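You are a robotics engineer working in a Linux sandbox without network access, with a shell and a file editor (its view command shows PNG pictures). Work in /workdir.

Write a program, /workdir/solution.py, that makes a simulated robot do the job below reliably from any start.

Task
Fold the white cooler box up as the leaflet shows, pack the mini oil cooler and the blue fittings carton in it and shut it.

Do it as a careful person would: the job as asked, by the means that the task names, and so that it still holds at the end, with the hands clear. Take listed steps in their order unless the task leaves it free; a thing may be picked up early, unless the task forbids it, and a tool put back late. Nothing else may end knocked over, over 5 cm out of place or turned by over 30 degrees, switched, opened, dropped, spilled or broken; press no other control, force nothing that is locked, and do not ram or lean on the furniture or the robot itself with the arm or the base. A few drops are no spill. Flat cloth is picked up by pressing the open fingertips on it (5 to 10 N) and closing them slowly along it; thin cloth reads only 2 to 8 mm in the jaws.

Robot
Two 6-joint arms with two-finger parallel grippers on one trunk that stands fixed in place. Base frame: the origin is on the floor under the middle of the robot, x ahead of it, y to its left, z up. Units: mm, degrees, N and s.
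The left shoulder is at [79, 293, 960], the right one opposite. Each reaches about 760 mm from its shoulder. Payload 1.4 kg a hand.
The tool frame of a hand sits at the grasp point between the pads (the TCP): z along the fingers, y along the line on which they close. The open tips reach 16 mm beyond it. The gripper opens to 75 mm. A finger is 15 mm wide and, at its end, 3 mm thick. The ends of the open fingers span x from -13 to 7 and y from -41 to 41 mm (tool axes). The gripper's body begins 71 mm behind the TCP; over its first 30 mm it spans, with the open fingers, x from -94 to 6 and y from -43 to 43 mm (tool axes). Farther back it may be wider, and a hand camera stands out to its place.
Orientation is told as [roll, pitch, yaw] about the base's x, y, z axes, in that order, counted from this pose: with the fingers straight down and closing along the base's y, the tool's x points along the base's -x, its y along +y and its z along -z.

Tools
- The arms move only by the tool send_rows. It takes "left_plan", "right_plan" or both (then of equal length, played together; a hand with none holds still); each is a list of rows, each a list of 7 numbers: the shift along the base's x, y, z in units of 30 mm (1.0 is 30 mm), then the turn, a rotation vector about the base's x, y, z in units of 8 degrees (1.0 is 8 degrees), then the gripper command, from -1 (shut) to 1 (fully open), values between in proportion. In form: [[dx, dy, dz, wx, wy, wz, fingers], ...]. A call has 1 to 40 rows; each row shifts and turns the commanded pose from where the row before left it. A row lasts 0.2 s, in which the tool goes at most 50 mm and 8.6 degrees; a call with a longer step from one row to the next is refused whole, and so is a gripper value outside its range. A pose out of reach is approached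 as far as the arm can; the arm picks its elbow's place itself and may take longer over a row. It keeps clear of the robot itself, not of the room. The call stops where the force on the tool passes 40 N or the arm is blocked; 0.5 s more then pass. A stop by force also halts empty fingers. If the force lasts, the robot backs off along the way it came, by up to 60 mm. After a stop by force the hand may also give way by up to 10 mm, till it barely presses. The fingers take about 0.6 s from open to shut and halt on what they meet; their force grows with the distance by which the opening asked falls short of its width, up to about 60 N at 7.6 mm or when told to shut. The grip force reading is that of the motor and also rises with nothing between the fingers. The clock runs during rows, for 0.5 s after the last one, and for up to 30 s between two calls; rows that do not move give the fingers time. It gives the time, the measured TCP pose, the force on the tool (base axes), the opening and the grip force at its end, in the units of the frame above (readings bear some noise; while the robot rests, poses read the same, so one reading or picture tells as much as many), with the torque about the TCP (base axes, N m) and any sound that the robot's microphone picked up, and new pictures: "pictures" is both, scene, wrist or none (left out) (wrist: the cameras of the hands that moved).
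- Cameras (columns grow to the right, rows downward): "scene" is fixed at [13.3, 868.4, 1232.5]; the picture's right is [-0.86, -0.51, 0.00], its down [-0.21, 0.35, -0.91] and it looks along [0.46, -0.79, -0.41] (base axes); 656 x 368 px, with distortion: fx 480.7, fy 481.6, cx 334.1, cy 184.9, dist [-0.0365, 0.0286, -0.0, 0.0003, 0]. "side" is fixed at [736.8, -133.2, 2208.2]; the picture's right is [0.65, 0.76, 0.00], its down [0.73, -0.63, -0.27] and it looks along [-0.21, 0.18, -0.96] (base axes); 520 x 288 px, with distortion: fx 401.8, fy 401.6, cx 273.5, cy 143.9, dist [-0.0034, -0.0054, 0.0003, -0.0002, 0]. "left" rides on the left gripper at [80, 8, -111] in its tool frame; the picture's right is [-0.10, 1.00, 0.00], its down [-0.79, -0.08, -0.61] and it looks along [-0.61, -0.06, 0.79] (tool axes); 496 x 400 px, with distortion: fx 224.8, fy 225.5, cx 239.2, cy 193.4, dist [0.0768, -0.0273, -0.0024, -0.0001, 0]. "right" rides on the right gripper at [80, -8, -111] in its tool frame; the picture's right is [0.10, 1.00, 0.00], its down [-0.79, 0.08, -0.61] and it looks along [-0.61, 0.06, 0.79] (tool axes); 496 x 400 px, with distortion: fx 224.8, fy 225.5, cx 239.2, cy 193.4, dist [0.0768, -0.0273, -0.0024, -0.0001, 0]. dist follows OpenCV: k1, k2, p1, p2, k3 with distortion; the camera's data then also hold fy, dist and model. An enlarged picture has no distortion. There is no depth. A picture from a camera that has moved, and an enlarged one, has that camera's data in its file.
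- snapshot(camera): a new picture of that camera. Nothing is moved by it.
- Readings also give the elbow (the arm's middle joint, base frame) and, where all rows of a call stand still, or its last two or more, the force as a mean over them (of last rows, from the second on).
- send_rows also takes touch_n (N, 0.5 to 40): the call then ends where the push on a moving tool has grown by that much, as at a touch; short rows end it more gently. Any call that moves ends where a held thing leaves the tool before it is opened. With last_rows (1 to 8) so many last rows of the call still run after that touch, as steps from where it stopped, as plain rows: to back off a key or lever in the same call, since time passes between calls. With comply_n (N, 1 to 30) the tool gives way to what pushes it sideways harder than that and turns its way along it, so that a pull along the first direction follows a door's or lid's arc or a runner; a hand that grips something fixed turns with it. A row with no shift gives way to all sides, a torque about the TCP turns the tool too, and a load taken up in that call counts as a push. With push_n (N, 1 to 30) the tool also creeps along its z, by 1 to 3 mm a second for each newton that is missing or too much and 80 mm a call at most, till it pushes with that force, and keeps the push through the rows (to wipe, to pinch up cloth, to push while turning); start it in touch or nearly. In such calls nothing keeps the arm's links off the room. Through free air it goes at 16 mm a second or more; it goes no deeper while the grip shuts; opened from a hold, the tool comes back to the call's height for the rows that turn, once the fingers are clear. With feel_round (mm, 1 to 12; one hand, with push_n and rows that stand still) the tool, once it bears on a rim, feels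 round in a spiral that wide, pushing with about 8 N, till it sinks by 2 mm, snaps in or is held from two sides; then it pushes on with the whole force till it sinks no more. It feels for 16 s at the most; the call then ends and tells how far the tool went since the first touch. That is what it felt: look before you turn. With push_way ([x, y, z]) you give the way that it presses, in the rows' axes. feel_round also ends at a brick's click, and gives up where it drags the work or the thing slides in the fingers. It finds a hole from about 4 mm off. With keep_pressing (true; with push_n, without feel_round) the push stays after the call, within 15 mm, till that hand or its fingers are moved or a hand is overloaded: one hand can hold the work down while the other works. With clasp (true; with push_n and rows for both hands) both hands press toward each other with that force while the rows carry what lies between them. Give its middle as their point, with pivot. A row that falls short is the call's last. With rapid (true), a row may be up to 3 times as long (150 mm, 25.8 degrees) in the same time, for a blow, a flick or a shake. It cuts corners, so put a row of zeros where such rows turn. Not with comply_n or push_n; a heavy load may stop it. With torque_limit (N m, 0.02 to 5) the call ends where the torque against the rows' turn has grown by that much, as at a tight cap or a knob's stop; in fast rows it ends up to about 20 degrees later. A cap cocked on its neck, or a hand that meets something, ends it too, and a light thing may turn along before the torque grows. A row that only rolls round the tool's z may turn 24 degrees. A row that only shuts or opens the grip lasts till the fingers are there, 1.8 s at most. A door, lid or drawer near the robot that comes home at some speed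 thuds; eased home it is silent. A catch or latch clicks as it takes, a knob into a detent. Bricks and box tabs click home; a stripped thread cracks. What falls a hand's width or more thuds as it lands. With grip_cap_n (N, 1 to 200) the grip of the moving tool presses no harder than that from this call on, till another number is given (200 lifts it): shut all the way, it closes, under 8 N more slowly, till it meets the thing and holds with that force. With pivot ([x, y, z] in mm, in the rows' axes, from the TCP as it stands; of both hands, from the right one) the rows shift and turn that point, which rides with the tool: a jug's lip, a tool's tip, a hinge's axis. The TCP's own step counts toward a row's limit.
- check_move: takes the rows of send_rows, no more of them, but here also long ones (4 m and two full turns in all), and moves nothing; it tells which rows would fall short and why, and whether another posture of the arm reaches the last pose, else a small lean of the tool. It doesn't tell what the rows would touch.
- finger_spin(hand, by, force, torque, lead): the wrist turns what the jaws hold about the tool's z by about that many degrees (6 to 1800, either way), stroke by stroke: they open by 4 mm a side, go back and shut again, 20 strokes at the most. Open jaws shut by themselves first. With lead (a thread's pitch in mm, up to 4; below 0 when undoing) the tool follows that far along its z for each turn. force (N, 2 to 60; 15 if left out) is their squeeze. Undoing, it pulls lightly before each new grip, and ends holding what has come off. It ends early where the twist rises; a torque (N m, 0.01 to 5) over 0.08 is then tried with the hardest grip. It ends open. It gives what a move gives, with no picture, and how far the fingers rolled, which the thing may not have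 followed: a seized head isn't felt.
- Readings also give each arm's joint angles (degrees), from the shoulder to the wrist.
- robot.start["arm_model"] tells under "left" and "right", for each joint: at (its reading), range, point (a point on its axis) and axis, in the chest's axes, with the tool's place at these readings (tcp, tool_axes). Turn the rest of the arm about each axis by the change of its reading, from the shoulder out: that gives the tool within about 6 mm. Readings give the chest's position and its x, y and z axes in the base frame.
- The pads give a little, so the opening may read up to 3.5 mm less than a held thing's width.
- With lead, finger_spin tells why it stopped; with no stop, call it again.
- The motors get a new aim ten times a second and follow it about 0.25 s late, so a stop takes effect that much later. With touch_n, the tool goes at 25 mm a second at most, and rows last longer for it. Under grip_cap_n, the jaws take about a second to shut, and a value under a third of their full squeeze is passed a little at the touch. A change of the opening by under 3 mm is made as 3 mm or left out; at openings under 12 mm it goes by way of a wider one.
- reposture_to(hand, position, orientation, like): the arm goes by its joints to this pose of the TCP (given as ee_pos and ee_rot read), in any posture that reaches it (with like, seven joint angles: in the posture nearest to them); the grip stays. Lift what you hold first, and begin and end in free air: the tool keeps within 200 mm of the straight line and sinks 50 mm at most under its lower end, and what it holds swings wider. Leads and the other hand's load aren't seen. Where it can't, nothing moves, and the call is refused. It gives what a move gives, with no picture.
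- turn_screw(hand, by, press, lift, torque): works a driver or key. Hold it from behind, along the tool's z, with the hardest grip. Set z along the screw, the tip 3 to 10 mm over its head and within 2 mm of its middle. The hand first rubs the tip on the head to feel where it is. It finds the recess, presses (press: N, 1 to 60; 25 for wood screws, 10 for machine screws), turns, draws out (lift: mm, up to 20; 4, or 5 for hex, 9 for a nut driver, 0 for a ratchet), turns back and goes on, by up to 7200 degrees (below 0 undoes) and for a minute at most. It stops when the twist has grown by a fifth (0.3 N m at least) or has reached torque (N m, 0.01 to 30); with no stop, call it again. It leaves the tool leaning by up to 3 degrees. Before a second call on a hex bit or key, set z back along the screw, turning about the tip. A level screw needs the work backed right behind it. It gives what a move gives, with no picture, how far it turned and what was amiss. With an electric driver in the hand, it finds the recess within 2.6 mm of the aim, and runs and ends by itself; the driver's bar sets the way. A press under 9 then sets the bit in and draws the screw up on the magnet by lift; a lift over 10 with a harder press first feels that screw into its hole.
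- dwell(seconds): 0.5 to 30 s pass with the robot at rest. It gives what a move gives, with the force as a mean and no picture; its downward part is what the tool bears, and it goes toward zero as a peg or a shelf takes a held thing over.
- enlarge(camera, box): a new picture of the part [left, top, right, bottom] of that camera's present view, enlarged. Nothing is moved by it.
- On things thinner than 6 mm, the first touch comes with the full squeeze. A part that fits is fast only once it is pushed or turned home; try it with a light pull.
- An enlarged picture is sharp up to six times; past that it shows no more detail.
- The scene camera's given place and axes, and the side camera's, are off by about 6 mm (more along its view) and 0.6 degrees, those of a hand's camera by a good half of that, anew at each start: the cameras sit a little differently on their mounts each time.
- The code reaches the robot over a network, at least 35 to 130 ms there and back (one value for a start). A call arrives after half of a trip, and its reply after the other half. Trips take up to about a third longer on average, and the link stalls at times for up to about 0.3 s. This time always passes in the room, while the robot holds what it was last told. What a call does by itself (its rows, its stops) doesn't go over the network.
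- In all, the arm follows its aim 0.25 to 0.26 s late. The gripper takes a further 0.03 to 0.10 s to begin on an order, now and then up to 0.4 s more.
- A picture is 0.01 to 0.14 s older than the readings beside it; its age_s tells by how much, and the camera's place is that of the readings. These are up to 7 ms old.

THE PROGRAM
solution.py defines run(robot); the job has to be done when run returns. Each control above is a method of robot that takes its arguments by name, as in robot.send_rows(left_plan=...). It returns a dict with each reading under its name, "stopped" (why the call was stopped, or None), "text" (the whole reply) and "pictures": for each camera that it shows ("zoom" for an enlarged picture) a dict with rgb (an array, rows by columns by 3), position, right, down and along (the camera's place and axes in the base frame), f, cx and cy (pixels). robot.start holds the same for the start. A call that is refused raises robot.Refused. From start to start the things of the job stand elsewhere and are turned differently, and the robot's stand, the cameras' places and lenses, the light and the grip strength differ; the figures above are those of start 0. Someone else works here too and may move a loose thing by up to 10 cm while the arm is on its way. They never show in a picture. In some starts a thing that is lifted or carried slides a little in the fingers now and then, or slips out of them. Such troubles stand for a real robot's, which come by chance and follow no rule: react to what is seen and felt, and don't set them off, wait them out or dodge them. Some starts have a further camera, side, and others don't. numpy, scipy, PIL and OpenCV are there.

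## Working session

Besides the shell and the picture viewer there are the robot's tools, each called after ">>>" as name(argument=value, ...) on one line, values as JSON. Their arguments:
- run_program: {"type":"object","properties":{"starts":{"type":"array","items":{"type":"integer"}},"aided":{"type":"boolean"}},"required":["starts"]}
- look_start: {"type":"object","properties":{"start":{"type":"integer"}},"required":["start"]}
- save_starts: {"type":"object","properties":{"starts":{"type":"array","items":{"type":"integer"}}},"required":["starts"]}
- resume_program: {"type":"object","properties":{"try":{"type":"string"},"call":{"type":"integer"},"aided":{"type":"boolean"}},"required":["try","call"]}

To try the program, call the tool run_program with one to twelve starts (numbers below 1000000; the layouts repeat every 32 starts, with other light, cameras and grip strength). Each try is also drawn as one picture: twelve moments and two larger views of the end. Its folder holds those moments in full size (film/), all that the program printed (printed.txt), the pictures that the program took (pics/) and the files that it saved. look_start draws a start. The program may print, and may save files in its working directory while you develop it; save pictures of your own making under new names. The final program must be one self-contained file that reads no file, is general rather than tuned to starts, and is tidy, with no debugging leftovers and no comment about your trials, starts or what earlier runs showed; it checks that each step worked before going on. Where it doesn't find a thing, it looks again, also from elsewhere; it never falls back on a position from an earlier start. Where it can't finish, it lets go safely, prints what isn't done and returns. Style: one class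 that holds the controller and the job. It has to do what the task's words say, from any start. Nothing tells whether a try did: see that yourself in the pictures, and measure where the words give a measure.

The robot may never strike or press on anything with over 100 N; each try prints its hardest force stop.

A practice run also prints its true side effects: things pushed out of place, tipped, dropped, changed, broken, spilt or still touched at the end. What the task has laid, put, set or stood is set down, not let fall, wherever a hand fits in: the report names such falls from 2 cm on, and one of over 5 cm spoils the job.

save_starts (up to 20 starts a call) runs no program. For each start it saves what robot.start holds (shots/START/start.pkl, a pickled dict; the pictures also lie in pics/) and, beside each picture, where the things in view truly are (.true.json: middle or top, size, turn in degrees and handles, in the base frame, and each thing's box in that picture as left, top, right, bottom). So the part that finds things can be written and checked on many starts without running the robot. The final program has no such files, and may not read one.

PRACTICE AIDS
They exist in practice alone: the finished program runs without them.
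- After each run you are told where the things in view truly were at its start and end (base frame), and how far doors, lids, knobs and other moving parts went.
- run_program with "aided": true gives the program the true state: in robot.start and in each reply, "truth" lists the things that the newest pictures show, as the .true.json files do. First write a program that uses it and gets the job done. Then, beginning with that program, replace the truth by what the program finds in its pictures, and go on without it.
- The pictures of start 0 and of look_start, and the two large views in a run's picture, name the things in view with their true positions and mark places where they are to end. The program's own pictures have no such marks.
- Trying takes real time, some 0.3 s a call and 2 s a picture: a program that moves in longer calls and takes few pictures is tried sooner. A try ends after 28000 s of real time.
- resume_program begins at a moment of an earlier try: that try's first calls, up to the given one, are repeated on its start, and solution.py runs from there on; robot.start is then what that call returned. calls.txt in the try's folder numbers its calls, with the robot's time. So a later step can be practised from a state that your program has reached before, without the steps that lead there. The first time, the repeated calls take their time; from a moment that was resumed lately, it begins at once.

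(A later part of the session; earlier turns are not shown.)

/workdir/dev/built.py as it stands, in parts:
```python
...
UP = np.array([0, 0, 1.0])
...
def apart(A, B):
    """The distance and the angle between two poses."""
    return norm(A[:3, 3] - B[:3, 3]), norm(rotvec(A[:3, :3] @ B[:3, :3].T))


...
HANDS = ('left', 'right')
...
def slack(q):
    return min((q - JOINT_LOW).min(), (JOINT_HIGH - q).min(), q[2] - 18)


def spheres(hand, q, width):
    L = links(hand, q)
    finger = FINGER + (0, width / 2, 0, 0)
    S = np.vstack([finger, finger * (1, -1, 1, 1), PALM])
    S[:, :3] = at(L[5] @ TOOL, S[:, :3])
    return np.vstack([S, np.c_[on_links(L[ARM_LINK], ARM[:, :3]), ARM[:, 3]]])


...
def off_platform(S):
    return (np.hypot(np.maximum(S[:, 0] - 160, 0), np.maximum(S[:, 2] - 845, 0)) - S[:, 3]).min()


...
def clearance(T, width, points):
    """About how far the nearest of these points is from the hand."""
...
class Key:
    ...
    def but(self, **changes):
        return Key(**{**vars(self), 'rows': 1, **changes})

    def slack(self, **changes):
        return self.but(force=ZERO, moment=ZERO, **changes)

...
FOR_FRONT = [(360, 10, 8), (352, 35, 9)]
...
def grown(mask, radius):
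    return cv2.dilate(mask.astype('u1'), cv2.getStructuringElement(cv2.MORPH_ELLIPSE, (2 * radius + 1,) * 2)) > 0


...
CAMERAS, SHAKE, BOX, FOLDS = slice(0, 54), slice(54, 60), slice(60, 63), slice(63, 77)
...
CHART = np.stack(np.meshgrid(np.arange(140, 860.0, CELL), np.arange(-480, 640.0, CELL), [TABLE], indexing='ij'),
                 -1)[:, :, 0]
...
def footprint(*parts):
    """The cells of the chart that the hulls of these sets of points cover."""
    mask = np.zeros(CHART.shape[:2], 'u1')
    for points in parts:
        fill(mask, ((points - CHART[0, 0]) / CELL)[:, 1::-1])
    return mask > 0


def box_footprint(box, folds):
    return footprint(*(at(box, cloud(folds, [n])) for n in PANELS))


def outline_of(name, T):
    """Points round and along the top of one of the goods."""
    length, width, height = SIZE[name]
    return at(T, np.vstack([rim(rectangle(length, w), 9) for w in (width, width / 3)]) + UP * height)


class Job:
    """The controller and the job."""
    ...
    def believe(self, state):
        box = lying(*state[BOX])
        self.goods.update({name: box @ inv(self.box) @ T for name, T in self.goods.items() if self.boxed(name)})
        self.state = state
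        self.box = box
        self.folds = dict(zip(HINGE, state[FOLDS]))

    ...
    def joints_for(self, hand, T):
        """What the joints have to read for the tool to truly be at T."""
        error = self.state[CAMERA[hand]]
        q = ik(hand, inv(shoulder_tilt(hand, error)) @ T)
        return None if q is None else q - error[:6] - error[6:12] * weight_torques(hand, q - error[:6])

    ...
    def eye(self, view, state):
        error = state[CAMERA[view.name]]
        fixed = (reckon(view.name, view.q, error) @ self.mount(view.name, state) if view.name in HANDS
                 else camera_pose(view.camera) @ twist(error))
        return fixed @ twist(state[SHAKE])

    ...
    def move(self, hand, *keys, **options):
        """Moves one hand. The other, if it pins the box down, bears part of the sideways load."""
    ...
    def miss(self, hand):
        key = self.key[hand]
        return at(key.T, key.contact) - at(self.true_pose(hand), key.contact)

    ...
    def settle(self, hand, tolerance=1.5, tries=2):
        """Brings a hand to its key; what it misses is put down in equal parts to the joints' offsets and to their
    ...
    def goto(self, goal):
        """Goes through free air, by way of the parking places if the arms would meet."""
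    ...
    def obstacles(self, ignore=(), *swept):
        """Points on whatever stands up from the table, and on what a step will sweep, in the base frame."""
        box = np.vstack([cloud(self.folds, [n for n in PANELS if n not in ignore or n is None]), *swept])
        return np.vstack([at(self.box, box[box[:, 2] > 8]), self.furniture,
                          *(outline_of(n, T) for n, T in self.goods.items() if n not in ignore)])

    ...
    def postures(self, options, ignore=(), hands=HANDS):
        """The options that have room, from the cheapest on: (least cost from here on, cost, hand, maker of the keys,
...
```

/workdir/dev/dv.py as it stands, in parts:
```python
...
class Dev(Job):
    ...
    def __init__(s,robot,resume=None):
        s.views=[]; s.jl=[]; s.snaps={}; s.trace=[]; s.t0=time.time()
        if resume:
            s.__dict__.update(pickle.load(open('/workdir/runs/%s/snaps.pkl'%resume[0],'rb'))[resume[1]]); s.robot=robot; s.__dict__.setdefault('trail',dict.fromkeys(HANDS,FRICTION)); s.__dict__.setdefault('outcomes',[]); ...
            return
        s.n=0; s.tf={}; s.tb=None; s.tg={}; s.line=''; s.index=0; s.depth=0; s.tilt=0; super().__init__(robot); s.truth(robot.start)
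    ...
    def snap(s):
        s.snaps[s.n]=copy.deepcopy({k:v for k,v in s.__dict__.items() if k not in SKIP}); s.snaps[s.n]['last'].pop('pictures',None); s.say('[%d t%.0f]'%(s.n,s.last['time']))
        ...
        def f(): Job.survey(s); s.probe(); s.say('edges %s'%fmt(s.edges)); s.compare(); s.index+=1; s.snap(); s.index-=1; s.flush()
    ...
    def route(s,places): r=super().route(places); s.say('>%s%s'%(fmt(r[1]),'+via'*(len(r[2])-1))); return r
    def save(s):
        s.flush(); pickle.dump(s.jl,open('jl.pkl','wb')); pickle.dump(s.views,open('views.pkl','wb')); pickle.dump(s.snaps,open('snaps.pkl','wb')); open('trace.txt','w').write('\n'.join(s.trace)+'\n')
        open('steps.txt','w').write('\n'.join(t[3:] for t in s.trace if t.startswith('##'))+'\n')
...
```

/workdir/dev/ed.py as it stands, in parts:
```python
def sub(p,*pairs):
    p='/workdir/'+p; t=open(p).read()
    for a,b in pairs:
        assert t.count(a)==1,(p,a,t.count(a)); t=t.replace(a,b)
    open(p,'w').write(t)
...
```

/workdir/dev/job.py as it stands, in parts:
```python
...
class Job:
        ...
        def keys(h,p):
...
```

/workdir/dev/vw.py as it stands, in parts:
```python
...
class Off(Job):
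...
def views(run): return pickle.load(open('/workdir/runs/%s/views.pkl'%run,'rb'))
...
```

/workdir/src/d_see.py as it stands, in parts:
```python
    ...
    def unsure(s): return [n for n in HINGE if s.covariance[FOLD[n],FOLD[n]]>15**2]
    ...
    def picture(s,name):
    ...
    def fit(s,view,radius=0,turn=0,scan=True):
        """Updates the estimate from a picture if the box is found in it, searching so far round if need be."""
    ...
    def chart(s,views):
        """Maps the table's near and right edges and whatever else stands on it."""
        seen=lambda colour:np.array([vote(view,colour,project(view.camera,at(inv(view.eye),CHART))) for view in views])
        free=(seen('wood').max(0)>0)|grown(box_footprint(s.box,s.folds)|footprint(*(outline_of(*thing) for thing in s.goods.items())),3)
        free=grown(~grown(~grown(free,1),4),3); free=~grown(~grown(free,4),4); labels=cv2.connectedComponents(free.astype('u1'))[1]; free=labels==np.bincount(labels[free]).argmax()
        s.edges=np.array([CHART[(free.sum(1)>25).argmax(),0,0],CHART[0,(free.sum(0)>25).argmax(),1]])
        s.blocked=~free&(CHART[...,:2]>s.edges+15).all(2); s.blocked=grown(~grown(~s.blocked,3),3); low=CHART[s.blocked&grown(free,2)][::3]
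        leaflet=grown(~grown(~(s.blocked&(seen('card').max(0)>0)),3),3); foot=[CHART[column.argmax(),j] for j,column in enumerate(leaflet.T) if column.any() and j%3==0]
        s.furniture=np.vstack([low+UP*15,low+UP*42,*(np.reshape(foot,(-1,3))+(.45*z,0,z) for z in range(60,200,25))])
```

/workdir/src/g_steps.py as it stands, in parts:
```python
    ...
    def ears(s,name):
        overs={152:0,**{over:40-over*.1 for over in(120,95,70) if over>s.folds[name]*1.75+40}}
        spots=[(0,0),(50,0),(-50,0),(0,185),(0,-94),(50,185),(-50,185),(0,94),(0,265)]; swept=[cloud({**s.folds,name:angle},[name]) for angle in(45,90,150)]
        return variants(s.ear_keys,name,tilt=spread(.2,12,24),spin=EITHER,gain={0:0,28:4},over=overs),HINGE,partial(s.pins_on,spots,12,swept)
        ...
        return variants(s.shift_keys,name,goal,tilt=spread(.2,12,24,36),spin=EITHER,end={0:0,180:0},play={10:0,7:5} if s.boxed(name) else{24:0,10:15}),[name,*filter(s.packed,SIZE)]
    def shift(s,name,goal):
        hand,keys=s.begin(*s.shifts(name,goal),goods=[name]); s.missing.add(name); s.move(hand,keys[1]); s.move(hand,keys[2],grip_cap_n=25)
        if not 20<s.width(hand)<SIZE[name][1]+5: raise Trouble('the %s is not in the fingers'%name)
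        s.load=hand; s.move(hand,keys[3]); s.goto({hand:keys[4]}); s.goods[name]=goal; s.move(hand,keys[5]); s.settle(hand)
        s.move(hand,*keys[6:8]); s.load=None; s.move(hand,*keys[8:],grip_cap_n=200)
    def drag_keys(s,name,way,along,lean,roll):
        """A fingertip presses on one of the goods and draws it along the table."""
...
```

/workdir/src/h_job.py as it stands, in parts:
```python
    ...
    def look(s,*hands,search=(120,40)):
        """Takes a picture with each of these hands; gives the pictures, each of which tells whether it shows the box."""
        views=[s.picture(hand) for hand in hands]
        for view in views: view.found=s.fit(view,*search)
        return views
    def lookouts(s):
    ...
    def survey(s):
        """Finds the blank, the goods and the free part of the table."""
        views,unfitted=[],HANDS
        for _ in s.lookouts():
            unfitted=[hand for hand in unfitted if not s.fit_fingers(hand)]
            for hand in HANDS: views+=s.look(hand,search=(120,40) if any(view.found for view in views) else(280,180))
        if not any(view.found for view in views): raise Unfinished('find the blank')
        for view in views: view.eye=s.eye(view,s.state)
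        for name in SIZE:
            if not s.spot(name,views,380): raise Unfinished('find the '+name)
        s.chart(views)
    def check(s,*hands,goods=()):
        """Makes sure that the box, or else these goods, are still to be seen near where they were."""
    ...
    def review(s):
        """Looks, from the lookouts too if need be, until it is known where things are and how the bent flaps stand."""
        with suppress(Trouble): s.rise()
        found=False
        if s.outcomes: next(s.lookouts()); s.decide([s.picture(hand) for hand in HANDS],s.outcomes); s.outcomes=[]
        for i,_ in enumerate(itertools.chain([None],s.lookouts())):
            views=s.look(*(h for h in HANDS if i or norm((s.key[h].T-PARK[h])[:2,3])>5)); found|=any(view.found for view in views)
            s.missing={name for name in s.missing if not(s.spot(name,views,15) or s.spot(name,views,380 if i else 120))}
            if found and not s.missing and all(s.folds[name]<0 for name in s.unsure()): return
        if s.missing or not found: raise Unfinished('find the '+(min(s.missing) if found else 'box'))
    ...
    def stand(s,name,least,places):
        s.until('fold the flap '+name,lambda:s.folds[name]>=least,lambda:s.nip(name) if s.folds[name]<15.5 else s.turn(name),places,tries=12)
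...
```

View /tmp/m.png

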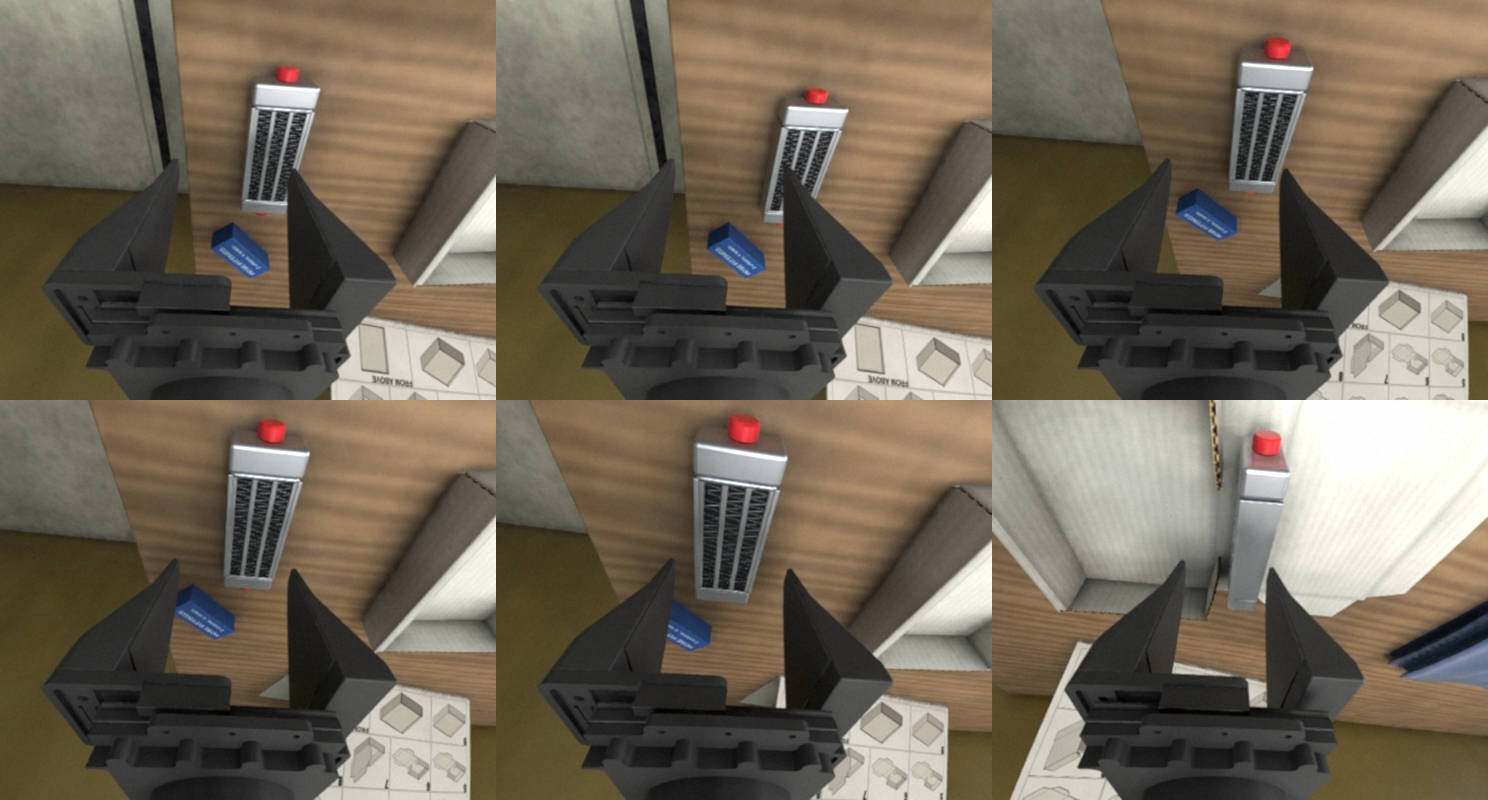

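```bash
cd /workdir; sed -n 108,112p src/h_job.py | cut -c1-200; sed -n 134,150p src/h_job.py | cut -c1-220; grep -n "^FOR_" src/*.py | cut -c1-250; sed -n 59,73p src/g_steps.py | cut -c1-260; grep -n "def fit(" -A32 src/d_see.py | cut -c1-250
cat > /tmp/t3.py <<'E'
import sys,pickle; sys.path.insert(0,'/workdir/dev')
from dv import *
s=Dev(None,('093_start23',189)); print({k:round(v) for k,v in s.folds.items()},s.state[BOX],s.unsure(),s.edges,len(s.furniture),s.barred.keys())
for ear in('LF','LB','RB'):
    o,ig,pins=s.ears(ear); P=list(s.postures(o,ig)); print(ear,len(o),[(h[0],tuple(m.keywords.values())) for _,_,h,m,_ in P][:6],[len(pins(h)) for h in HANDS])
E
python3 /tmp/t3.py | cut -c1-300
```

```text
    def is_in(s,ear):
        """An ear that sticks out over a wall's crease would jam that wall."""
        return ear not in s.unsure() and s.folds[ear]>=84-1.5*s.tried[ear]
    def fold_front(s):
        """The wall top has to give before the inner wall does: only then do the two spring down into the slots."""
        for name in SIZE:
            try: s.stow(name)
            except Unfinished:
                if not s.boxed(name): raise
        if s.folds['BW']<15: s.lift()
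        else: s.shut()
    def is_locked(s): return s.seated>0 and s.clicks>=2 and s.folds['FW']>75
    def lid(s): return s.folds['BW']+s.folds['LID']
    def work(s):
        s.survey()
        for name in sorted(FOR_SIDE,key=lambda name:s.route(FOR_SIDE[name])[0]): s.bring(FOR_SIDE[name]); s.stand(name,78,FOR_SIDE[name])
        s.bring(FOR_FRONT)
        for name in('RF','LF','LB','RB'): s.until('fold the ear '+name,partial(s.is_in,name),partial(s.ear,name),FOR_FRONT,tries=10)
        s.until('lock the front wall',s.is_locked,s.fold_front,FOR_FRONT,tries=14)
        for name in SIZE: s.stow(name)
        s.bring(FOR_WINGS)
        for name,least in(('RW',87),('LW',87),('TK',42)): s.stand(name,least,FOR_WINGS)
src/a_geo.py:228:FOR_SIDE={'RS':[(365,30,-55),(355,75,-50),(380,215,-105),(355,-10,-62)],'LS':[(365,150,-90),(375,215,-80),(375,90,-102),(428,-20,-46)]}
src/a_geo.py:229:FOR_FRONT=[(360,10,8),(352,35,9)]
src/a_geo.py:230:FOR_WINGS=[(530,0,50),(535,25,53),(528,70,54),(535,110,58)]
src/a_geo.py:231:FOR_LID=[(410,10,10),(410,50,10)]
        if s.width(hand)<1: raise Trouble('the flap is not in the fingers')
        s.call('dwell',seconds=3); s.move(hand,*keys[6:],grip_cap_n=40)
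    def ear_keys(s,name,tilt,spin,gain,over):
        """An ear is gripped from above and turned in."""
        side,(x,y),(_,out)=HINGE[name]; way=np.sign(x); start,stands=s.folds[name],s.folds[side]
        def key(angle,width,place=None,upright=90,depth=15,**more):
            frame=lambda angle:s.box@panel(name,{side:upright,name:angle}); R=frame(angle)[:3,:3]@axes((-way,tan(tilt)*out,0),(0,spin*out,0))
            return Key(pose(at(frame(angle if place is None else place),(way*(134.4-depth),y+out*(31+4*(spin>0)),0)),R),width=width,**more)
        first=start+gain; rest=.57*over-2; back=max(rest,first); grip=partial(key,width=3,shut=True)
        return [key(first,30,start,stands,-14),key(first,30,start,stands,rows=3),grip(first,rows=5),*map(grip,np.linspace(first,over,6)[1:]),
                grip((over+back)/2),grip(back,force=-2.5*UP,rows=5),key(back,20,rest,rows=2),key(back,20,rest,depth=-16)]
    def ears(s,name):
        overs={152:0,**{over:40-over*.1 for over in(120,95,70) if over>s.folds[name]*1.75+40}}
        spots=[(0,0),(50,0),(-50,0),(0,185),(0,-94),(50,185),(-50,185),(0,94),(0,265)]; swept=[cloud({**s.folds,name:angle},[name]) for angle in(45,90,150)]
        return variants(s.ear_keys,name,tilt=spread(.2,12,24),spin=EITHER,gain={0:0,28:4},over=overs),HINGE,partial(s.pins_on,spots,12,swept)
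136:    def fit(s,view,radius=0,turn=0,scan=True):
137-        """Updates the estimate from a picture if the box is found in it, searching so far round if need be."""
138-        hidden=s.unsure(); best=(.55,None,None,s.covariance)
139-        for attempt in s.attempts(view,radius,turn):
140-            best=max(best,attempt,key=itemgetter(0))
141-            if best[0]>.75: break
142-        _,state,covariance,s.covariance=best
143-        if state is None: return False
144-        for name in s.unsure()*scan:
145-            scanned=s.scan(view,state,name)
146-            if scanned is not None: hidden.remove(name); state,covariance,_=s.align(view,scanned,hidden,(3,3,2.5))
147-        if covariance is None: return False
148-        view.eye=s.eye(view,state); s.accept(state,covariance)
149-        if view.name not in s.card:
150-            _,_,pixels,normals=s.features(view,state,np.ones(len(PANELS),bool)); s.card[view.name]=np.array([np.percentile(sample(c,pixels-4*normals),75) for c in cv2.split(view.camera['rgb'])])
151-        return True
152-    def fit_fingers(s,hand):
153-        """Finds out from the open fingertips' outlines how the hand's camera sits."""
154-        outline=np.array([(6.5,6.3,-6),(6.5,3,16),(6.5,0,16),(-5,0,16),(-20,0,.5)]); shifts=np.array(list(itertools.product(range(-70,71,2),repeat=2)))
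155-        ends=[(a+(b-a)*t,b-a) for a,b,count in zip(outline,outline[1:],(12,4,8,8)) for t in np.linspace(.15,.85,count)]; J=[]; offsets=[]
156-        for side in(1,-1):
157-            tool=inv(s.mount(hand,s.state)); points,along=np.swapaxes(ends,0,1); points=at(tool,(points+(0,s.width(hand)/2,0))*(1,side,1))
158-            x,y=project(s.robot.start['pictures'][hand],points[13]); camera=s.call('enlarge',camera=hand,box=[x-50,y-28,x+50,y+52])['pictures']['zoom']
159-            image=cv2.GaussianBlur(camera['rgb'][...,0].astype('f4'),(0,0),1.2); image/=np.percentile(image,80); pixels=project(camera,points); slopes=gradient(camera,points)
160-            along=np.einsum('nab,nb->na',slopes,along*(1,side,1)@tool[:3,:3].T); normals=side*along[:,::-1]*(1,-1)/norm(along)[:,None]
161-            outer,inner=(sample(image,pixels-normals*d+shifts[:,None]) for d in(4,-4)); best=shifts[np.clip((outer-inner)/(outer+.1),-.3,.3).sum(1).argmax()]
162-            found,contrast=find_edges(image,pixels+best,normals,5); clear=contrast>.2
163-            if clear.mean()<.7 or clear[12:16].sum()<2: return False
164-            slopes=np.einsum('na,nab->nb',normals,slopes); rows=np.zeros((len(points),len(DOUBT))); rows[:,CAMERA[hand]][:,18:]=-np.c_[slopes,np.radians(np.cross(points,slopes))]
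165-            J.append(rows[clear]); offsets.append((found+normals@best)[clear])
166-        J,offsets=np.vstack(J)/3,np.concatenate(offsets)/3; state,_=s.solve(s.state,J,offsets,99); offsets-=J@(state-s.state)
167-        if np.median(abs(offsets))>1: return False
168-        s.accept(*s.solve(state,J,offsets,1)); return True
{'RS': 88, 'LS': 83, 'RF': 86, 'RB': -20, 'LF': -7, 'LB': -7, 'FW': 0, 'WT': 0, 'IW': 0, 'BW': 0, 'LID': 0, 'RW': 0, 'LW': 0, 'TK': 0} [359.4   9.7   7.5] [] [ 140. -305.] 976 dict_keys([])
LF 80 [] [322, 282]
LB 80 [('r', (0, -1, 0, 120)), ('r', (12, -1, 0, 120)), ('r', (0, -1, 0, 95)), ('r', (0, -1, 28, 120)), ('r', (12, -1, 0, 95)), ('l', (0, 1, 0, 70))] [303, 261]
RB 80 [('l', (0, 1, 0, 152)), ('l', (12, 1, 0, 152)), ('l', (-12, 1, 0, 152)), ('l', (0, 1, 28, 152)), ('l', (-24, 1, 0, 152)), ('l', (12, 1, 28, 152))] [292, 250]
```

```bash
cd /workdir; cat > /tmp/t3.py <<'E'
import sys,pickle; sys.path.insert(0,'/workdir/dev')
from dv import *
from PIL import Image
s=Dev(None,('093_start23',189))
for p in FOR_FRONT: r=Job.route(s,[p]); print(p,r[0]-400*s.tried[p],(r[3]&s.blocked).sum())
img=np.zeros(s.blocked.shape+(3,),'u1'); img[s.blocked]=(255,0,0); img[...,1]=box_footprint(s.box,s.folds)*200; img[...,2]=footprint(*(outline_of(*t) for t in s.goods.items()))*255
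im=Image.fromarray(img[::-1,::-1]).resize((224*4,144*4),0); M=Image.new('RGB',(896+496,800)); M.paste(im,(0,0))
import glob
fs=sorted(glob.glob('runs/093_start23/pics/*left.png')); print([f.split('/')[-1] for f in fs[:9]])
M.paste(Image.open(fs[3]),(896,0)); M.paste(Image.open(fs[4]),(896,400)); M.save('/tmp/m.png')
# why no room
o,ig,pins=s.ears('LF'); obst=s.obstacles(ig)
from collections import Counter
why=Counter()
for c,m in o:
  for h in HANDS:
    keys=m(); r='ok'
    for i,k in enumerate(keys):
        q=s.joints_for(h,k.T)
        if q is None or slack(q)<4 or q[2]<30: r='reach%d'%i; break
    else:
      for i,k in enumerate(keys):
        q=s.joints_for(h,k.T); tk=spheres(h,q,k.width)
        if off_platform(tk)<3: r='platform%d'%i; break
        if clearance(k.T,k.width,obst)<4: r='obst%d'%i; break
    why[h,r]+=1
print(why)
E
python3 /tmp/t3.py | cut -c1-700
```

```text
(360, 10, 8) 711.729683401848 6
(352, 35, 9) 4906.03448836943 79
['000_left.png', '006_left.png', '010_left.png', '013_left.png', '017_left.png', '070_left.png', '078_left.png', '081_left.png', '089_left.png']
Counter({('left', 'reach0'): 56, ('right', 'reach0'): 24, ('right', 'obst0'): 20, ('left', 'obst0'): 18, ('right', 'reach5'): 14, ('right', 'reach6'): 11, ('right', 'reach4'): 7, ('left', 'reach7'): 6, ('right', 'reach7'): 4})
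```

View /tmp/m.png

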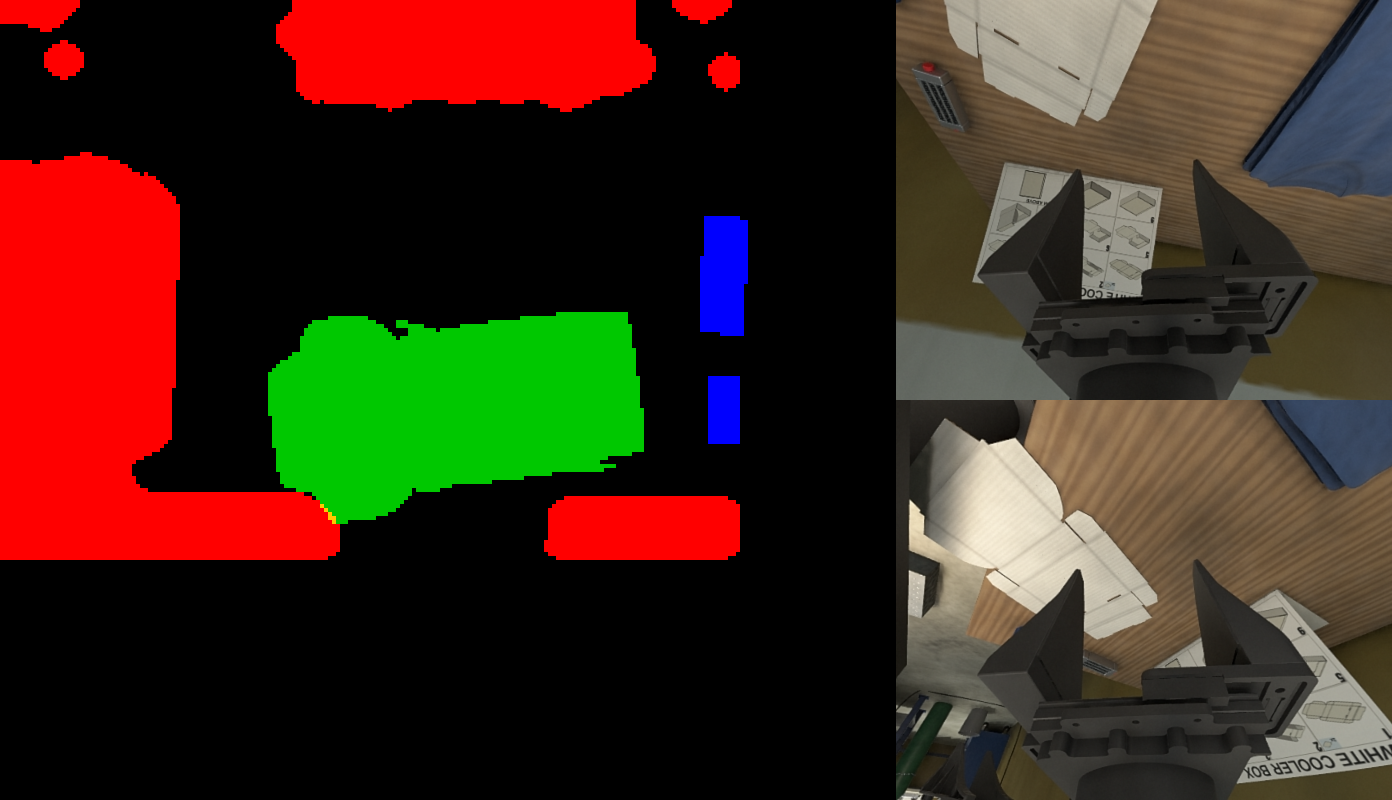

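```bash
cd /workdir; sed -n 62,135p src/d_see.py | cut -c1-260; cat dev/v2.py | head -30 | cut -c1-220
```

```text
        J[:,CAMERA[view.name]]=J[:,SHAKE]@view.coupling
        J[:,BOX]=np.c_[slopes@eye[:2,:3].T,turning(frames[0,:3,3],eye[2,:3])]
        for i,name in enumerate(HINGE):
            point,_,axis=crease(name); J[:,FOLD[name]]=turning(at(frames[i+1],point),frames[i+1,:3,:3]@axis)*MOVES[panels,i]
        return J
    def solve(s,state,J,offsets,scale):
        """The state and covariance that best explain measured offsets, with little heed to stray ones."""
        new=state
        for _ in range(4):
            weighted=J.T/(1+((offsets-J@(new-state))/scale)**2); covariance=np.linalg.solve(np.eye(len(DOUBT))+s.covariance@weighted@J,s.covariance)
            new=s.state+covariance@weighted@(offsets+J@(state-s.state))
        return new,(covariance+covariance.T)/2
    def accept(s,state,covariance):
        state[SHAKE]=covariance[SHAKE]=covariance[:,SHAKE]=0; s.covariance=covariance; s.doubt(SHAKE,DOUBT[SHAKE]); s.doubt(CAMERAS,DRIFT*DOUBT[CAMERAS]); s.believe(state)
    def align(s,view,state,hidden,reaches):
        """Draws the model's edges onto the picture's; gives the result and the share of edges that were met."""
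        panels=np.array([not set(chain(n))&set(hidden) for n in PANELS])
        for reach in reaches:
            index,points,pixels,normals=s.features(view,state,panels)
            if len(index)<20: return state,None,0
            offsets,contrast=find_edges(view.white,pixels,normals,reach); J=s.sensitivity(view,state,EDGE_PANEL[index],points,normals); found=contrast>.3
            state,covariance=s.solve(state,J[found],offsets[found],max(.7,reach/4))
        return state,covariance,np.mean(found&(abs(offsets)<1.5))
    def search(s,view,radius,turn):
        """The pose of the box at which its outline best fits the picture."""
        frames=np.array([panel(n,s.folds) for n in PANELS]); inside,outside=(on_links(frames[EDGE_PANEL],EDGE+EDGE_OUT*d) for d in(-8,8))
        eye=at(inv(s.box),view.eye[:3,3]); pairs=np.flatnonzero(np.isinf(cast(frames,eye,outside-eye)[0])); pairs=pairs[::len(pairs)//45+1]
        rate=lambda view,pixels:vote(view,'card',pixels)@np.repeat([1,-1],len(pairs))
        return hunt(view,np.vstack([inside[pairs],outside[pairs]])-MIDDLE[:3,3],rate,around(s.box@MIDDLE,radius,14),s.box,turn,14)[1]@inv(MIDDLE)
    def placed(s,view,box):
        """The likeliest state in which the picture would show the box as it would now at another pose."""
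        corners=np.repeat(rim(rectangle(200,200),999),2,0); wanted=project(view.camera,at(inv(view.eye)@box,corners)); normals=np.tile(np.eye(2),(4,1))
        state=s.state.copy(); state[BOX]=planar(box); state[BOX][2]-=360*round((state[BOX][2]-s.state[BOX][2])/360)
        for _ in range(2):
            points=at(s.frames(view,state)[0],corners); offsets=((wanted-project(view.camera,points))*normals).sum(1)
            state,_=s.solve(state,s.sensitivity(view,state,np.zeros(8,int),points,normals)/4,offsets/4,99)
        return state
    def rating(s,view,state,name=None):
        """By how many the points of a flap's edges, or of all, that show in a picture outnumber those that don't."""
        _,_,pixels,normals=s.features(view,state,np.array([name is None or name in chain(n) for n in PANELS]))
        offsets,contrast=find_edges(view.white,pixels,normals,2) if len(pixels) else(0,0)
        return np.sum(ramp(contrast,.15,.45)*ramp(np.abs(offsets),2.5,1)-.5)
    def scan(s,view,state,name):
        """A state with the angle of a fold at which its flap clearly fits the picture best, if there is one."""
        angles=np.arange(-54 if HINGE[name][0] in FOR_SIDE else -2,116.,2); states=np.tile(state,(len(angles),1)); states[:,FOLD[name]]=angles
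        ratings=np.array([s.rating(view,state,name) for state in states]); best=ratings.argmax()
        return states[best] if ratings[best]>max(1,ratings[abs(angles-angles[best])>13].max())+2 else None
    def cover(s,view,state):
        """By how many the pixels of card within the box's silhouette outnumber the others."""
        mask=np.zeros(view.seen.shape,'u1')
        for frame,name in zip(s.frames(view,state),PANELS): fill(mask,project(view.camera,at(frame,CORNERS[name])))
        return view.votes['card'][mask>0].sum()
    def decide(s,views,outcomes):
        """Expects that one of these sets of folds which best fits the pictures. The last one is the likeliest."""
        def suppose(folds): s.covariance=covariance.copy(); s.believe(state); s.expect(spread=7,**folds)
        def roughly(folds): suppose(folds); return sum(s.cover(view,s.state) for view in views)
        def closely(folds):
            suppose(folds); fits=[(view,s.align(view,s.state,s.unsure(),(14,10,7,4,2.5))[0]) for view in views]
            merit=sum(s.rating(*fit)+s.cover(*fit)/60 for fit in fits)+5*(folds is outcomes[-1])
            return merit,{name:np.mean([fitted[FOLD[name]] for _,fitted in fits]) for name in folds}
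        s.expect(**outcomes[-1])
        for view in views: s.fit(view,60,15,scan=False)
        state,covariance=s.state,s.covariance; likely=sorted(outcomes[:-2],key=roughly)[-7:]+outcomes[-2:]; suppose(max(map(closely,likely),key=itemgetter(0))[1])
        for view in views: s.fit(view)
    def attempts(s,view,radius,turn):
        """Fits to a picture as (merit, state, covariance, covariance before); the more one bends the estimate, the less its merit."""
        def attempt(seed,handicap):
            state,covariance,met=s.align(view,seed,s.unsure(),(12,7,4,2.5,2.5)); change=state-s.state
            return met-handicap-max(0,change@np.linalg.solve(s.covariance,change)-25)/200,state,covariance,s.covariance
        yield attempt(s.state,0)
        if not radius: return
        box=s.search(view,radius,turn); yield attempt(s.placed(view,box),0)
        s.covariance=s.covariance.copy(); s.doubt(BOX,(radius/2,radius/2,turn/2))
        for guess in(box,*(shift(offset)@s.box for offset in(ZERO,(18,0,0),(-18,0,0),(0,18,0),(0,-18,0)))): yield attempt(s.placed(view,guess),.1)
"""offline single-step regression on recorded views"""
from vw import *
import time
def test(runs,lo=0,show=False):
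    for run in runs:
        out=[]; t=time.time(); E=[]
        for r in views(run):
            if r['n']<lo or r['tb'] is None: continue
            s=Off(r); un=s.unsure(); ok=s.fit(s.view,*r['search']); n=len(s.features(s.view,s.state,np.ones(15,bool))[0]); met=s.align(s.view,s.state,s.unsure(),(2.5,))[2]
            e={k:s.folds[k]-a for k,a in r['tf'].items() if k not in s.unsure()}; e0={k:r['after'][FOLD[k]]-a for k,a in r['tf'].items() if k in e}
            if ok and r['ok']: E.append((np.abs(list(e.values())).mean(),np.abs(list(e0.values())).mean(),norm(s.state[BOX][:2]-r['tb'][:2]),norm(r['after'][BOX][:2]-r['tb'][:2]),met))
            bad=' '.join('%s%+.0f(%+.0f)'%(k,e[k],e0[k]) for k in e if abs(e[k])>5 and abs(e[k]-e0[k])>2)
            if ok!=r['ok'] or bad or(ok and un and s.unsure()): out.append('%d%s %d>%d n%d m%.0f %s %s'%(r['n'],r['name'][0],r['ok'],ok,n,met*100,bad,s.unsure() or''))
        print(run,len(E),np.round(np.mean(E,0),2).tolist(),'%.0fs'%(time.time()-t)); print('  '+' | '.join(out)[:1500],flush=True)
if __name__=='__main__': test(sys.argv[1:])
```

```bash
cd /workdir; cat src/c_head.py | cut -c1-240; python3 - <<'E'
import sys; sys.path.insert(0,'dev')
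from ed import *
sub('src/h_job.py',
("        views=[s.picture(hand) for hand in hands]\n        for view in views: view.found=s.fit(view,*search)\n",
 "        views,was=[s.picture(hand) for hand in hands],s.box\n        for view in views: view.found=s.fit(view,*search)\n        s.suspect|=apart(s.box,was)[0]>20\n"),
("        s.chart(views)\n","        s.chart(views); s.suspect=False\n"),
("""        \"\"\"Looks, from the lookouts too if need be, until it is known where things are and how the bent flaps stand.\"\"\"""",
 """        \"\"\"Looks, from the lookouts too if need be, until it is known where things are and how the bent flaps stand.

        A close picture may show little of the box, so its word is not taken for it that the box lies far from where it was expected.\"\"\""""),
("found|=any(view.found for view in views)\n","found|=any(view.found for view in views) and(i>0 or not s.suspect); s.suspect=False\n"))
sub('src/g_steps.py',
("        s.load=hand; s.move(hand,keys[3]); s.goto({hand:keys[4]}); s.goods[name]=goal; s.move(hand,keys[5]); s.settle(hand)\n        s.move(hand,*keys[6:8]); s.load=None; s.move(hand,*keys[8:],grip_cap_n=200)\n",
 """        start=s.goods[name]; s.load=hand; s.move(hand,keys[3]); s.goto({hand:keys[4]}); s.goods[name]=goal; s.move(hand,keys[5]); s.settle(hand)
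        s.move(hand,*keys[6:8]); release=keys[8:]
        if s.miss(hand)[2]<-14:
            s.move(hand,keys[4].but(rows=4)); s.goto({hand:keys[3]}); s.goods[name]=start; s.suspect=True
            s.move(hand,keys[2].but(force=-2*UP,rows=8)); release=keys[1::-1]
        s.load=None; s.move(hand,*release,grip_cap_n=200)
"""),
("    def shift(s,name,goal):\n","    def shift(s,name,goal):\n        \"\"\"If the thing comes to rest on something on its way down, it is put back where it was.\"\"\"\n"))
sub('src/d_see.py',
("        free=(seen('wood').max(0)>0)|grown(","        wood=seen('wood').max(0)>0; free=wood|grown("),
("        s.edges=np.array([CHART[(free.sum(1)>25).argmax(),0,0],CHART[0,(free.sum(0)>25).argmax(),1]])",
 "        wood&=free; s.edges=np.array([CHART[(wood.sum(1)>25).argmax(),0,0],CHART[0,(wood.sum(0)>25).argmax(),1]])"))
E
cat dev/vw.py | head -16 | cut -c1-260; grep -h "want [-0-9,]*,10 at" runs/08[456]*/trace.txt runs/09[03]*/trace.txt | sed -E 's/.*want ([-0-9,]*,10) at ([-0-9,]*).*/\1 \2/' | awk -F'[, ]' '{print $6-$3}' | sort -n | uniq -c | tr '\n' ';'
```

```text
class Job:
    """The controller and the job."""
    def __init__(s,robot):
        s.robot=robot; s.last=dict(robot.start); s.clicks=s.seated=0; s.tried=Counter(); s.barred={}
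        s.mounts={h:inv(tool_pose(s.last,h))@camera_pose(robot.start['pictures'][h]) for h in HANDS}
        s.card={}; s.goods={}; s.missing=set(); s.outcomes=[]; s.furniture=np.zeros((0,3))
        state=np.zeros(len(DOUBT)); state[BOX]=(450,50,0); s.covariance=np.diag(DOUBT**2); s.believe(state)
        s.commanded,s.key,s.pins={},{},{}; s.lag={h:np.zeros(6) for h in HANDS}; s.trail=dict.fromkeys(HANDS,FRICTION); s.load=None; s.anchor(*HANDS)
    def call(s,name,**arguments):
        reply=getattr(s.robot,name)(**arguments); s.last.update(reply); s.clicks+=str(reply.get('heard')).count('click')
        return reply
    def width(s,hand): return s.last[hand+'_width']
    def on_box(s,*point): return at(s.box,point)
    def box_way(s,*vector): return s.box[:3,:3]@vector
"""offline: recorded views.  vw.py RUN n n n -> /tmp/vw.png (features at belief with true folds)"""
import sys,pickle; sys.path.insert(0,'/workdir/dev'); import build
from built import *
np.set_printoptions(precision=1,suppress=True,linewidth=200)
class Off(Job):
    def __init__(s,rec):
        s.clicks=s.seated=0; s.rec=rec; s.last=rec['last']; s.mounts=rec['mounts']; s.card=dict(rec['card']); s.goods={}; s.covariance=rec['cov'].copy(); s.believe(rec['state'].copy()); s.goods=dict(rec['goods']); s.view=s.picture(rec['name'])
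    def call(s,name,**k): return {'pictures':{s.rec['name']:s.rec['camera']}}
    def true_state(s):
        st=s.rec['after'].copy()
        for n,a in s.rec['tf'].items(): st[FOLD[n]]=a
        return st
def views(run): return pickle.load(open('/workdir/runs/%s/views.pkl'%run,'rb'))
def draw(s,state,z=1):
    v=s.view; im=v.camera['rgb'].copy(); im[~v.seen]=im[~v.seen]*.7; im=cv2.resize(im,None,fx=z,fy=z); fr=s.frames(v,state)
    for i,n in enumerate(PANELS):
      1 -8;      1 -6;      1 -5;      2 -4;      2 -3;      3 -2;     10 -1;      6 0;      5 1;      7 2;      1 3;      1 4;      1 36;
```

```bash
cd /workdir; python3 - <<'E'
import sys; sys.path.insert(0,'dev')
from ed import *
sub('src/c_head.py',("s.outcomes=[]; s.furniture","s.outcomes=[]; s.suspect=False; s.furniture"))
E
sed -i "s/s.__dict__.setdefault('trail'/s.__dict__.setdefault('suspect',False); s.__dict__.setdefault('trail'/" dev/dv.py
cat > /tmp/t4.py <<'E'
import sys; sys.path.insert(0,'/workdir/dev')
from vw import *
import glob
from PIL import Image
runs=[r.split('/')[-1] for p in('093','090','086','085','084') for r in sorted(glob.glob('/workdir/runs/%s_*'%p))]; tiles=[]
for run in runs:
    S=pickle.load(open('/workdir/runs/%s/snaps.pkl'%run,'rb')); n=min(S); snap=S[n]
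    R=[r for r in views(run) if r['n']<=n]; V=[]
    for r in R:
        o=Off(r); o.view.eye=o.eye(o.view,snap['state']); V.append(o.view)
    o.believe(snap['state'].copy()); o.goods=snap['goods']; o.chart(V)
    print(run,snap['edges'],o.edges,snap['blocked'].sum(),o.blocked.sum())
    img=np.zeros(o.blocked.shape+(3,),'u1'); img[o.blocked]=(255,0,0); img[...,1]=box_footprint(o.box,o.folds)*200; img[...,2]=footprint(*(outline_of(*t) for t in o.goods.items()))*255; img[(CHART[...,:2]<o.edges).any(2)]|=60; tiles.append(img[::-1,::-1])
M=np.vstack([np.hstack([np.pad(t,((2,2),(2,2),(0,0)),constant_values=255) for t in tiles[i:i+5]]) for i in range(0,20,5)]); Image.fromarray(M).save('/tmp/m.png')
E
python3 /tmp/t4.py | cut -c1-100
```

```text
093_start20 [ 175. -265.] [ 200. -265.] 6078 5883
093_start21 [ 270. -260.] [ 295. -260.] 3536 3363
093_start22 [ 140. -300.] [ 150. -300.] 6799 6723
093_start23 [ 140. -305.] [ 240. -305.] 8254 5980
090_start33 [ 300. -315.] [ 300. -315.] 6270 6270
090_start36 [ 160. -305.] [ 195. -305.] 5295 5012
090_start38 [ 205. -205.] [ 205. -205.] 3874 3874
090_start48 [ 240. -170.] [ 240. -170.] 3476 3476
086_start18 [ 230. -260.] [ 230. -260.] 4581 4581
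086_start19 [ 240. -160.] [ 240. -160.] 2453 2453
086_start32 [ 190. -225.] [ 190. -225.] 5316 5316
086_start34 [ 230. -205.] [ 245. -205.] 4394 4298
085_start17 [ 250. -205.] [ 250. -205.] 3760 3760
085_start35 [ 240. -295.] [ 240. -295.] 4744 4744
085_start40 [ 200. -355.] [ 200. -355.] 6005 6005
085_start44 [ 235. -295.] [ 235. -295.] 4270 4270
084_start11 [ 235. -265.] [ 250. -265.] 4388 4262
084_start15 [ 190. -250.] [ 190. -250.] 4459 4459
084_start5 [ 245. -300.] [ 245. -300.] 6414 6414
084_start7 [ 200. -205.] [ 205. -205.] 3820 3781
```

View /tmp/m.png

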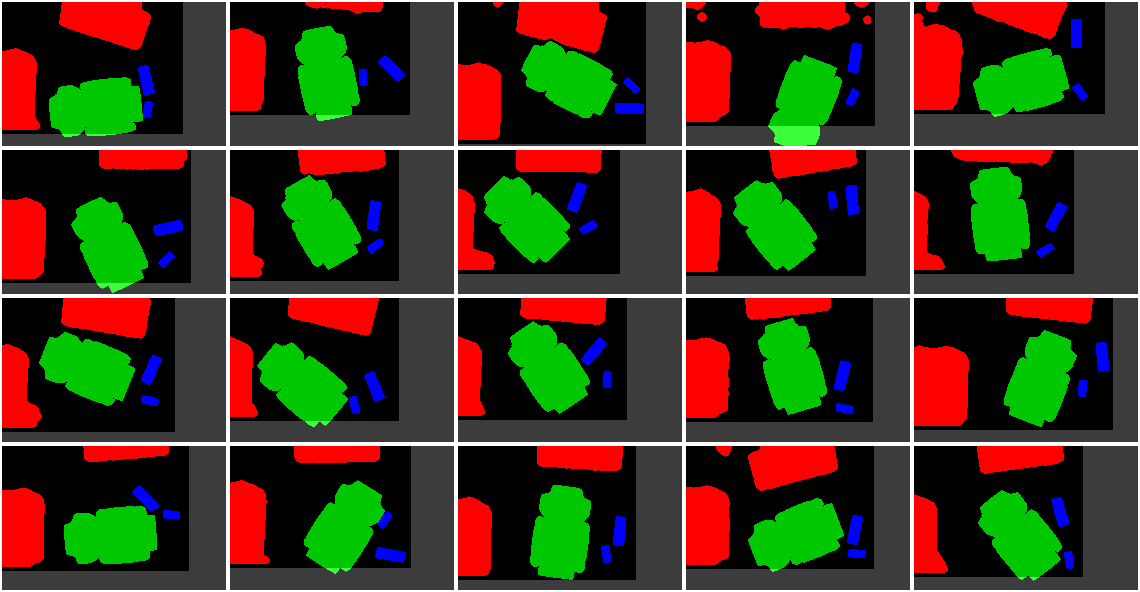

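```bash
cd /workdir; cat dev/dry2.py | cut -c1-200 | head -50
```

```text
"""kinematic dry run of the whole job with nominal outcomes: dry2.py layout..."""
import sys,pickle,time,json,glob; sys.path.insert(0,'/workdir/dev'); import build
from built import *
from multiprocessing import Pool
np.set_printoptions(precision=0,suppress=True,linewidth=200)
ENV={0:(202,-209,(739,344),(671,-68),510),1:(299,-330,(792,322),(664,-52),416),2:(242,-196,(777,338),(677,-68),532),3:(233,-302,(758,322),(796,-93),429),4:(202,-299,(774,166),(774,-268),429),5:(246,-3
 6:(210,-200,(735,300),(765,-130),530),7:(200,-200,(720,300),(755,-115),530),8:(230,-355,(755,200),(740,-235),380),9:(245,-195,(755,325),(745,-100),535),10:(245,-350,(815,130),(800,-300),380),11:(255,
 12:(250,-300,(795,210),(820,-220),425),13:(205,-345,(780,160),(690,-255),375),14:(195,-290,(725,180),(750,-270),425),15:(205,-245,(775,250),(750,-180),480),16:(255,-165,(765,380),(735,-40),570),17:(2
class Fake:
    class Refused(Exception): pass
    def __init__(s,n): s.start=pickle.load(open(f'/workdir/shots/{n}/start.pkl','rb')); s.T={h:tool_pose(s.start,h) for h in HANDS}; s.w={h:75. for h in HANDS}; s.t=0; s.n=0; s.out=[]
    def reply(s):
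        r={'stopped':None}; s.n+=1
        for h,T in s.T.items(): r[h+'_ee_pos']=T[:3,3]; r[h+'_ee_rot']=Rotation.from_matrix(T[:3,:3]@DOWN).as_euler('xyz',degrees=True); r[h+'_width']=s.w[h]
        return r
    def send_rows(s,**k):
        H=[h for h in HANDS if h+'_plan' in k]; n=len(k[H[0]+'_plan']); assert 1<=n<=40; worst={}
        for i in range(n):
            for h in H:
                r=np.array(k[h+'_plan'][i]); assert norm(r[:3])*30<=50 and norm(r[3:6])*8<=8.6
                s.T[h]=TF(rot(r[3:6]*8)@s.T[h][:3,:3],s.T[h][:3,3]+30*r[:3]); s.w[h]=max((r[6]+1)*37.5,s.job.key[h].width)
                q=ik(h,s.T[h]); m=-99 if q is None else min((q-JOINT_LOW).min(),(JOINT_HIGH-q).min())
                if m<0: worst[h]=round(m)
            if not worst:
                S=[spheres(h,ik(h,s.T[h]),s.w[h]) for h in HANDS]; s.gap=min(s.gap,gap(*S)); s.plat=min(s.plat,off_platform(np.vstack(S)))
                for h in H:
                    if not s.job.key[h].force.any(): s.furn=min(s.furn,clearance(s.T[h],s.w[h],s.job.furniture))
        if worst: s.out.append('LIMIT%s'%worst)
        s.t+=n*.2+.6; return s.reply()
    def check_move(s,**k): assert len(next(iter(k.values())))<=40; return {}
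    def dwell(s,seconds): s.t+=seconds; return s.reply()
class Dry(Job):
    def look(s,*hands,search=None): s.covariance=np.diag(DOUBT*0+.01); s.robot.t+=.5*len(hands); s.pics+=len(hands); return [SimpleNamespace(found=True) for h in hands]
    def spot(s,*a): return True
    def settle(s,*a): s.robot.t+=.8
    def trim(s,*a): pass
    def miss(s,h): return ZERO
    def true_pose(s,h): return s.key[h].T if h in s.key else tool_pose(s.last,h)
    def survey(s):
        for _ in s.lookouts(): pass
        n=s.n; T={}; s.pics=12
        for f in glob.glob(f'/workdir/shots/{n}/pics/*.true.json'):
            for t in json.load(open(f))['things']: T[t['name']]=t
        g=lambda k:(*T[k]['centre'][:2],T[k]['yaw']); st=s.state.copy(); st[BOX]=g('white cooler box'); s.believe(st); s.goods={k:lying(*g(k),TABLE) for k in SIZE}
        near,right,a,b,shirt=ENV[n]; s.edges=np.array([near,right]); a,b=np.array([(*a,TABLE),(*b,TABLE)])
        leaf=footprint(np.array([a,b,a+(200,0,0),b+(200,0,0)])); s.blocked=leaf|footprint(np.array([(x,y,0) for x in(near+30,near+400) for y in(shirt,900)]))
        low=CHART[s.blocked&grown(~s.blocked,2)][::3]; s.furniture=np.vstack([low+UP*15,low+UP*42,*(np.linspace(a,b,28)+(.45*z,0,z) for z in range(60,200,25))])
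    def choose(s,options,*a,**k):
        name=options[0][1].func.__name__[:-5]; arg=[x for x in options[0][1].args if isinstance(x,str)]
        try: r=super().choose(options,*a,**k)
```

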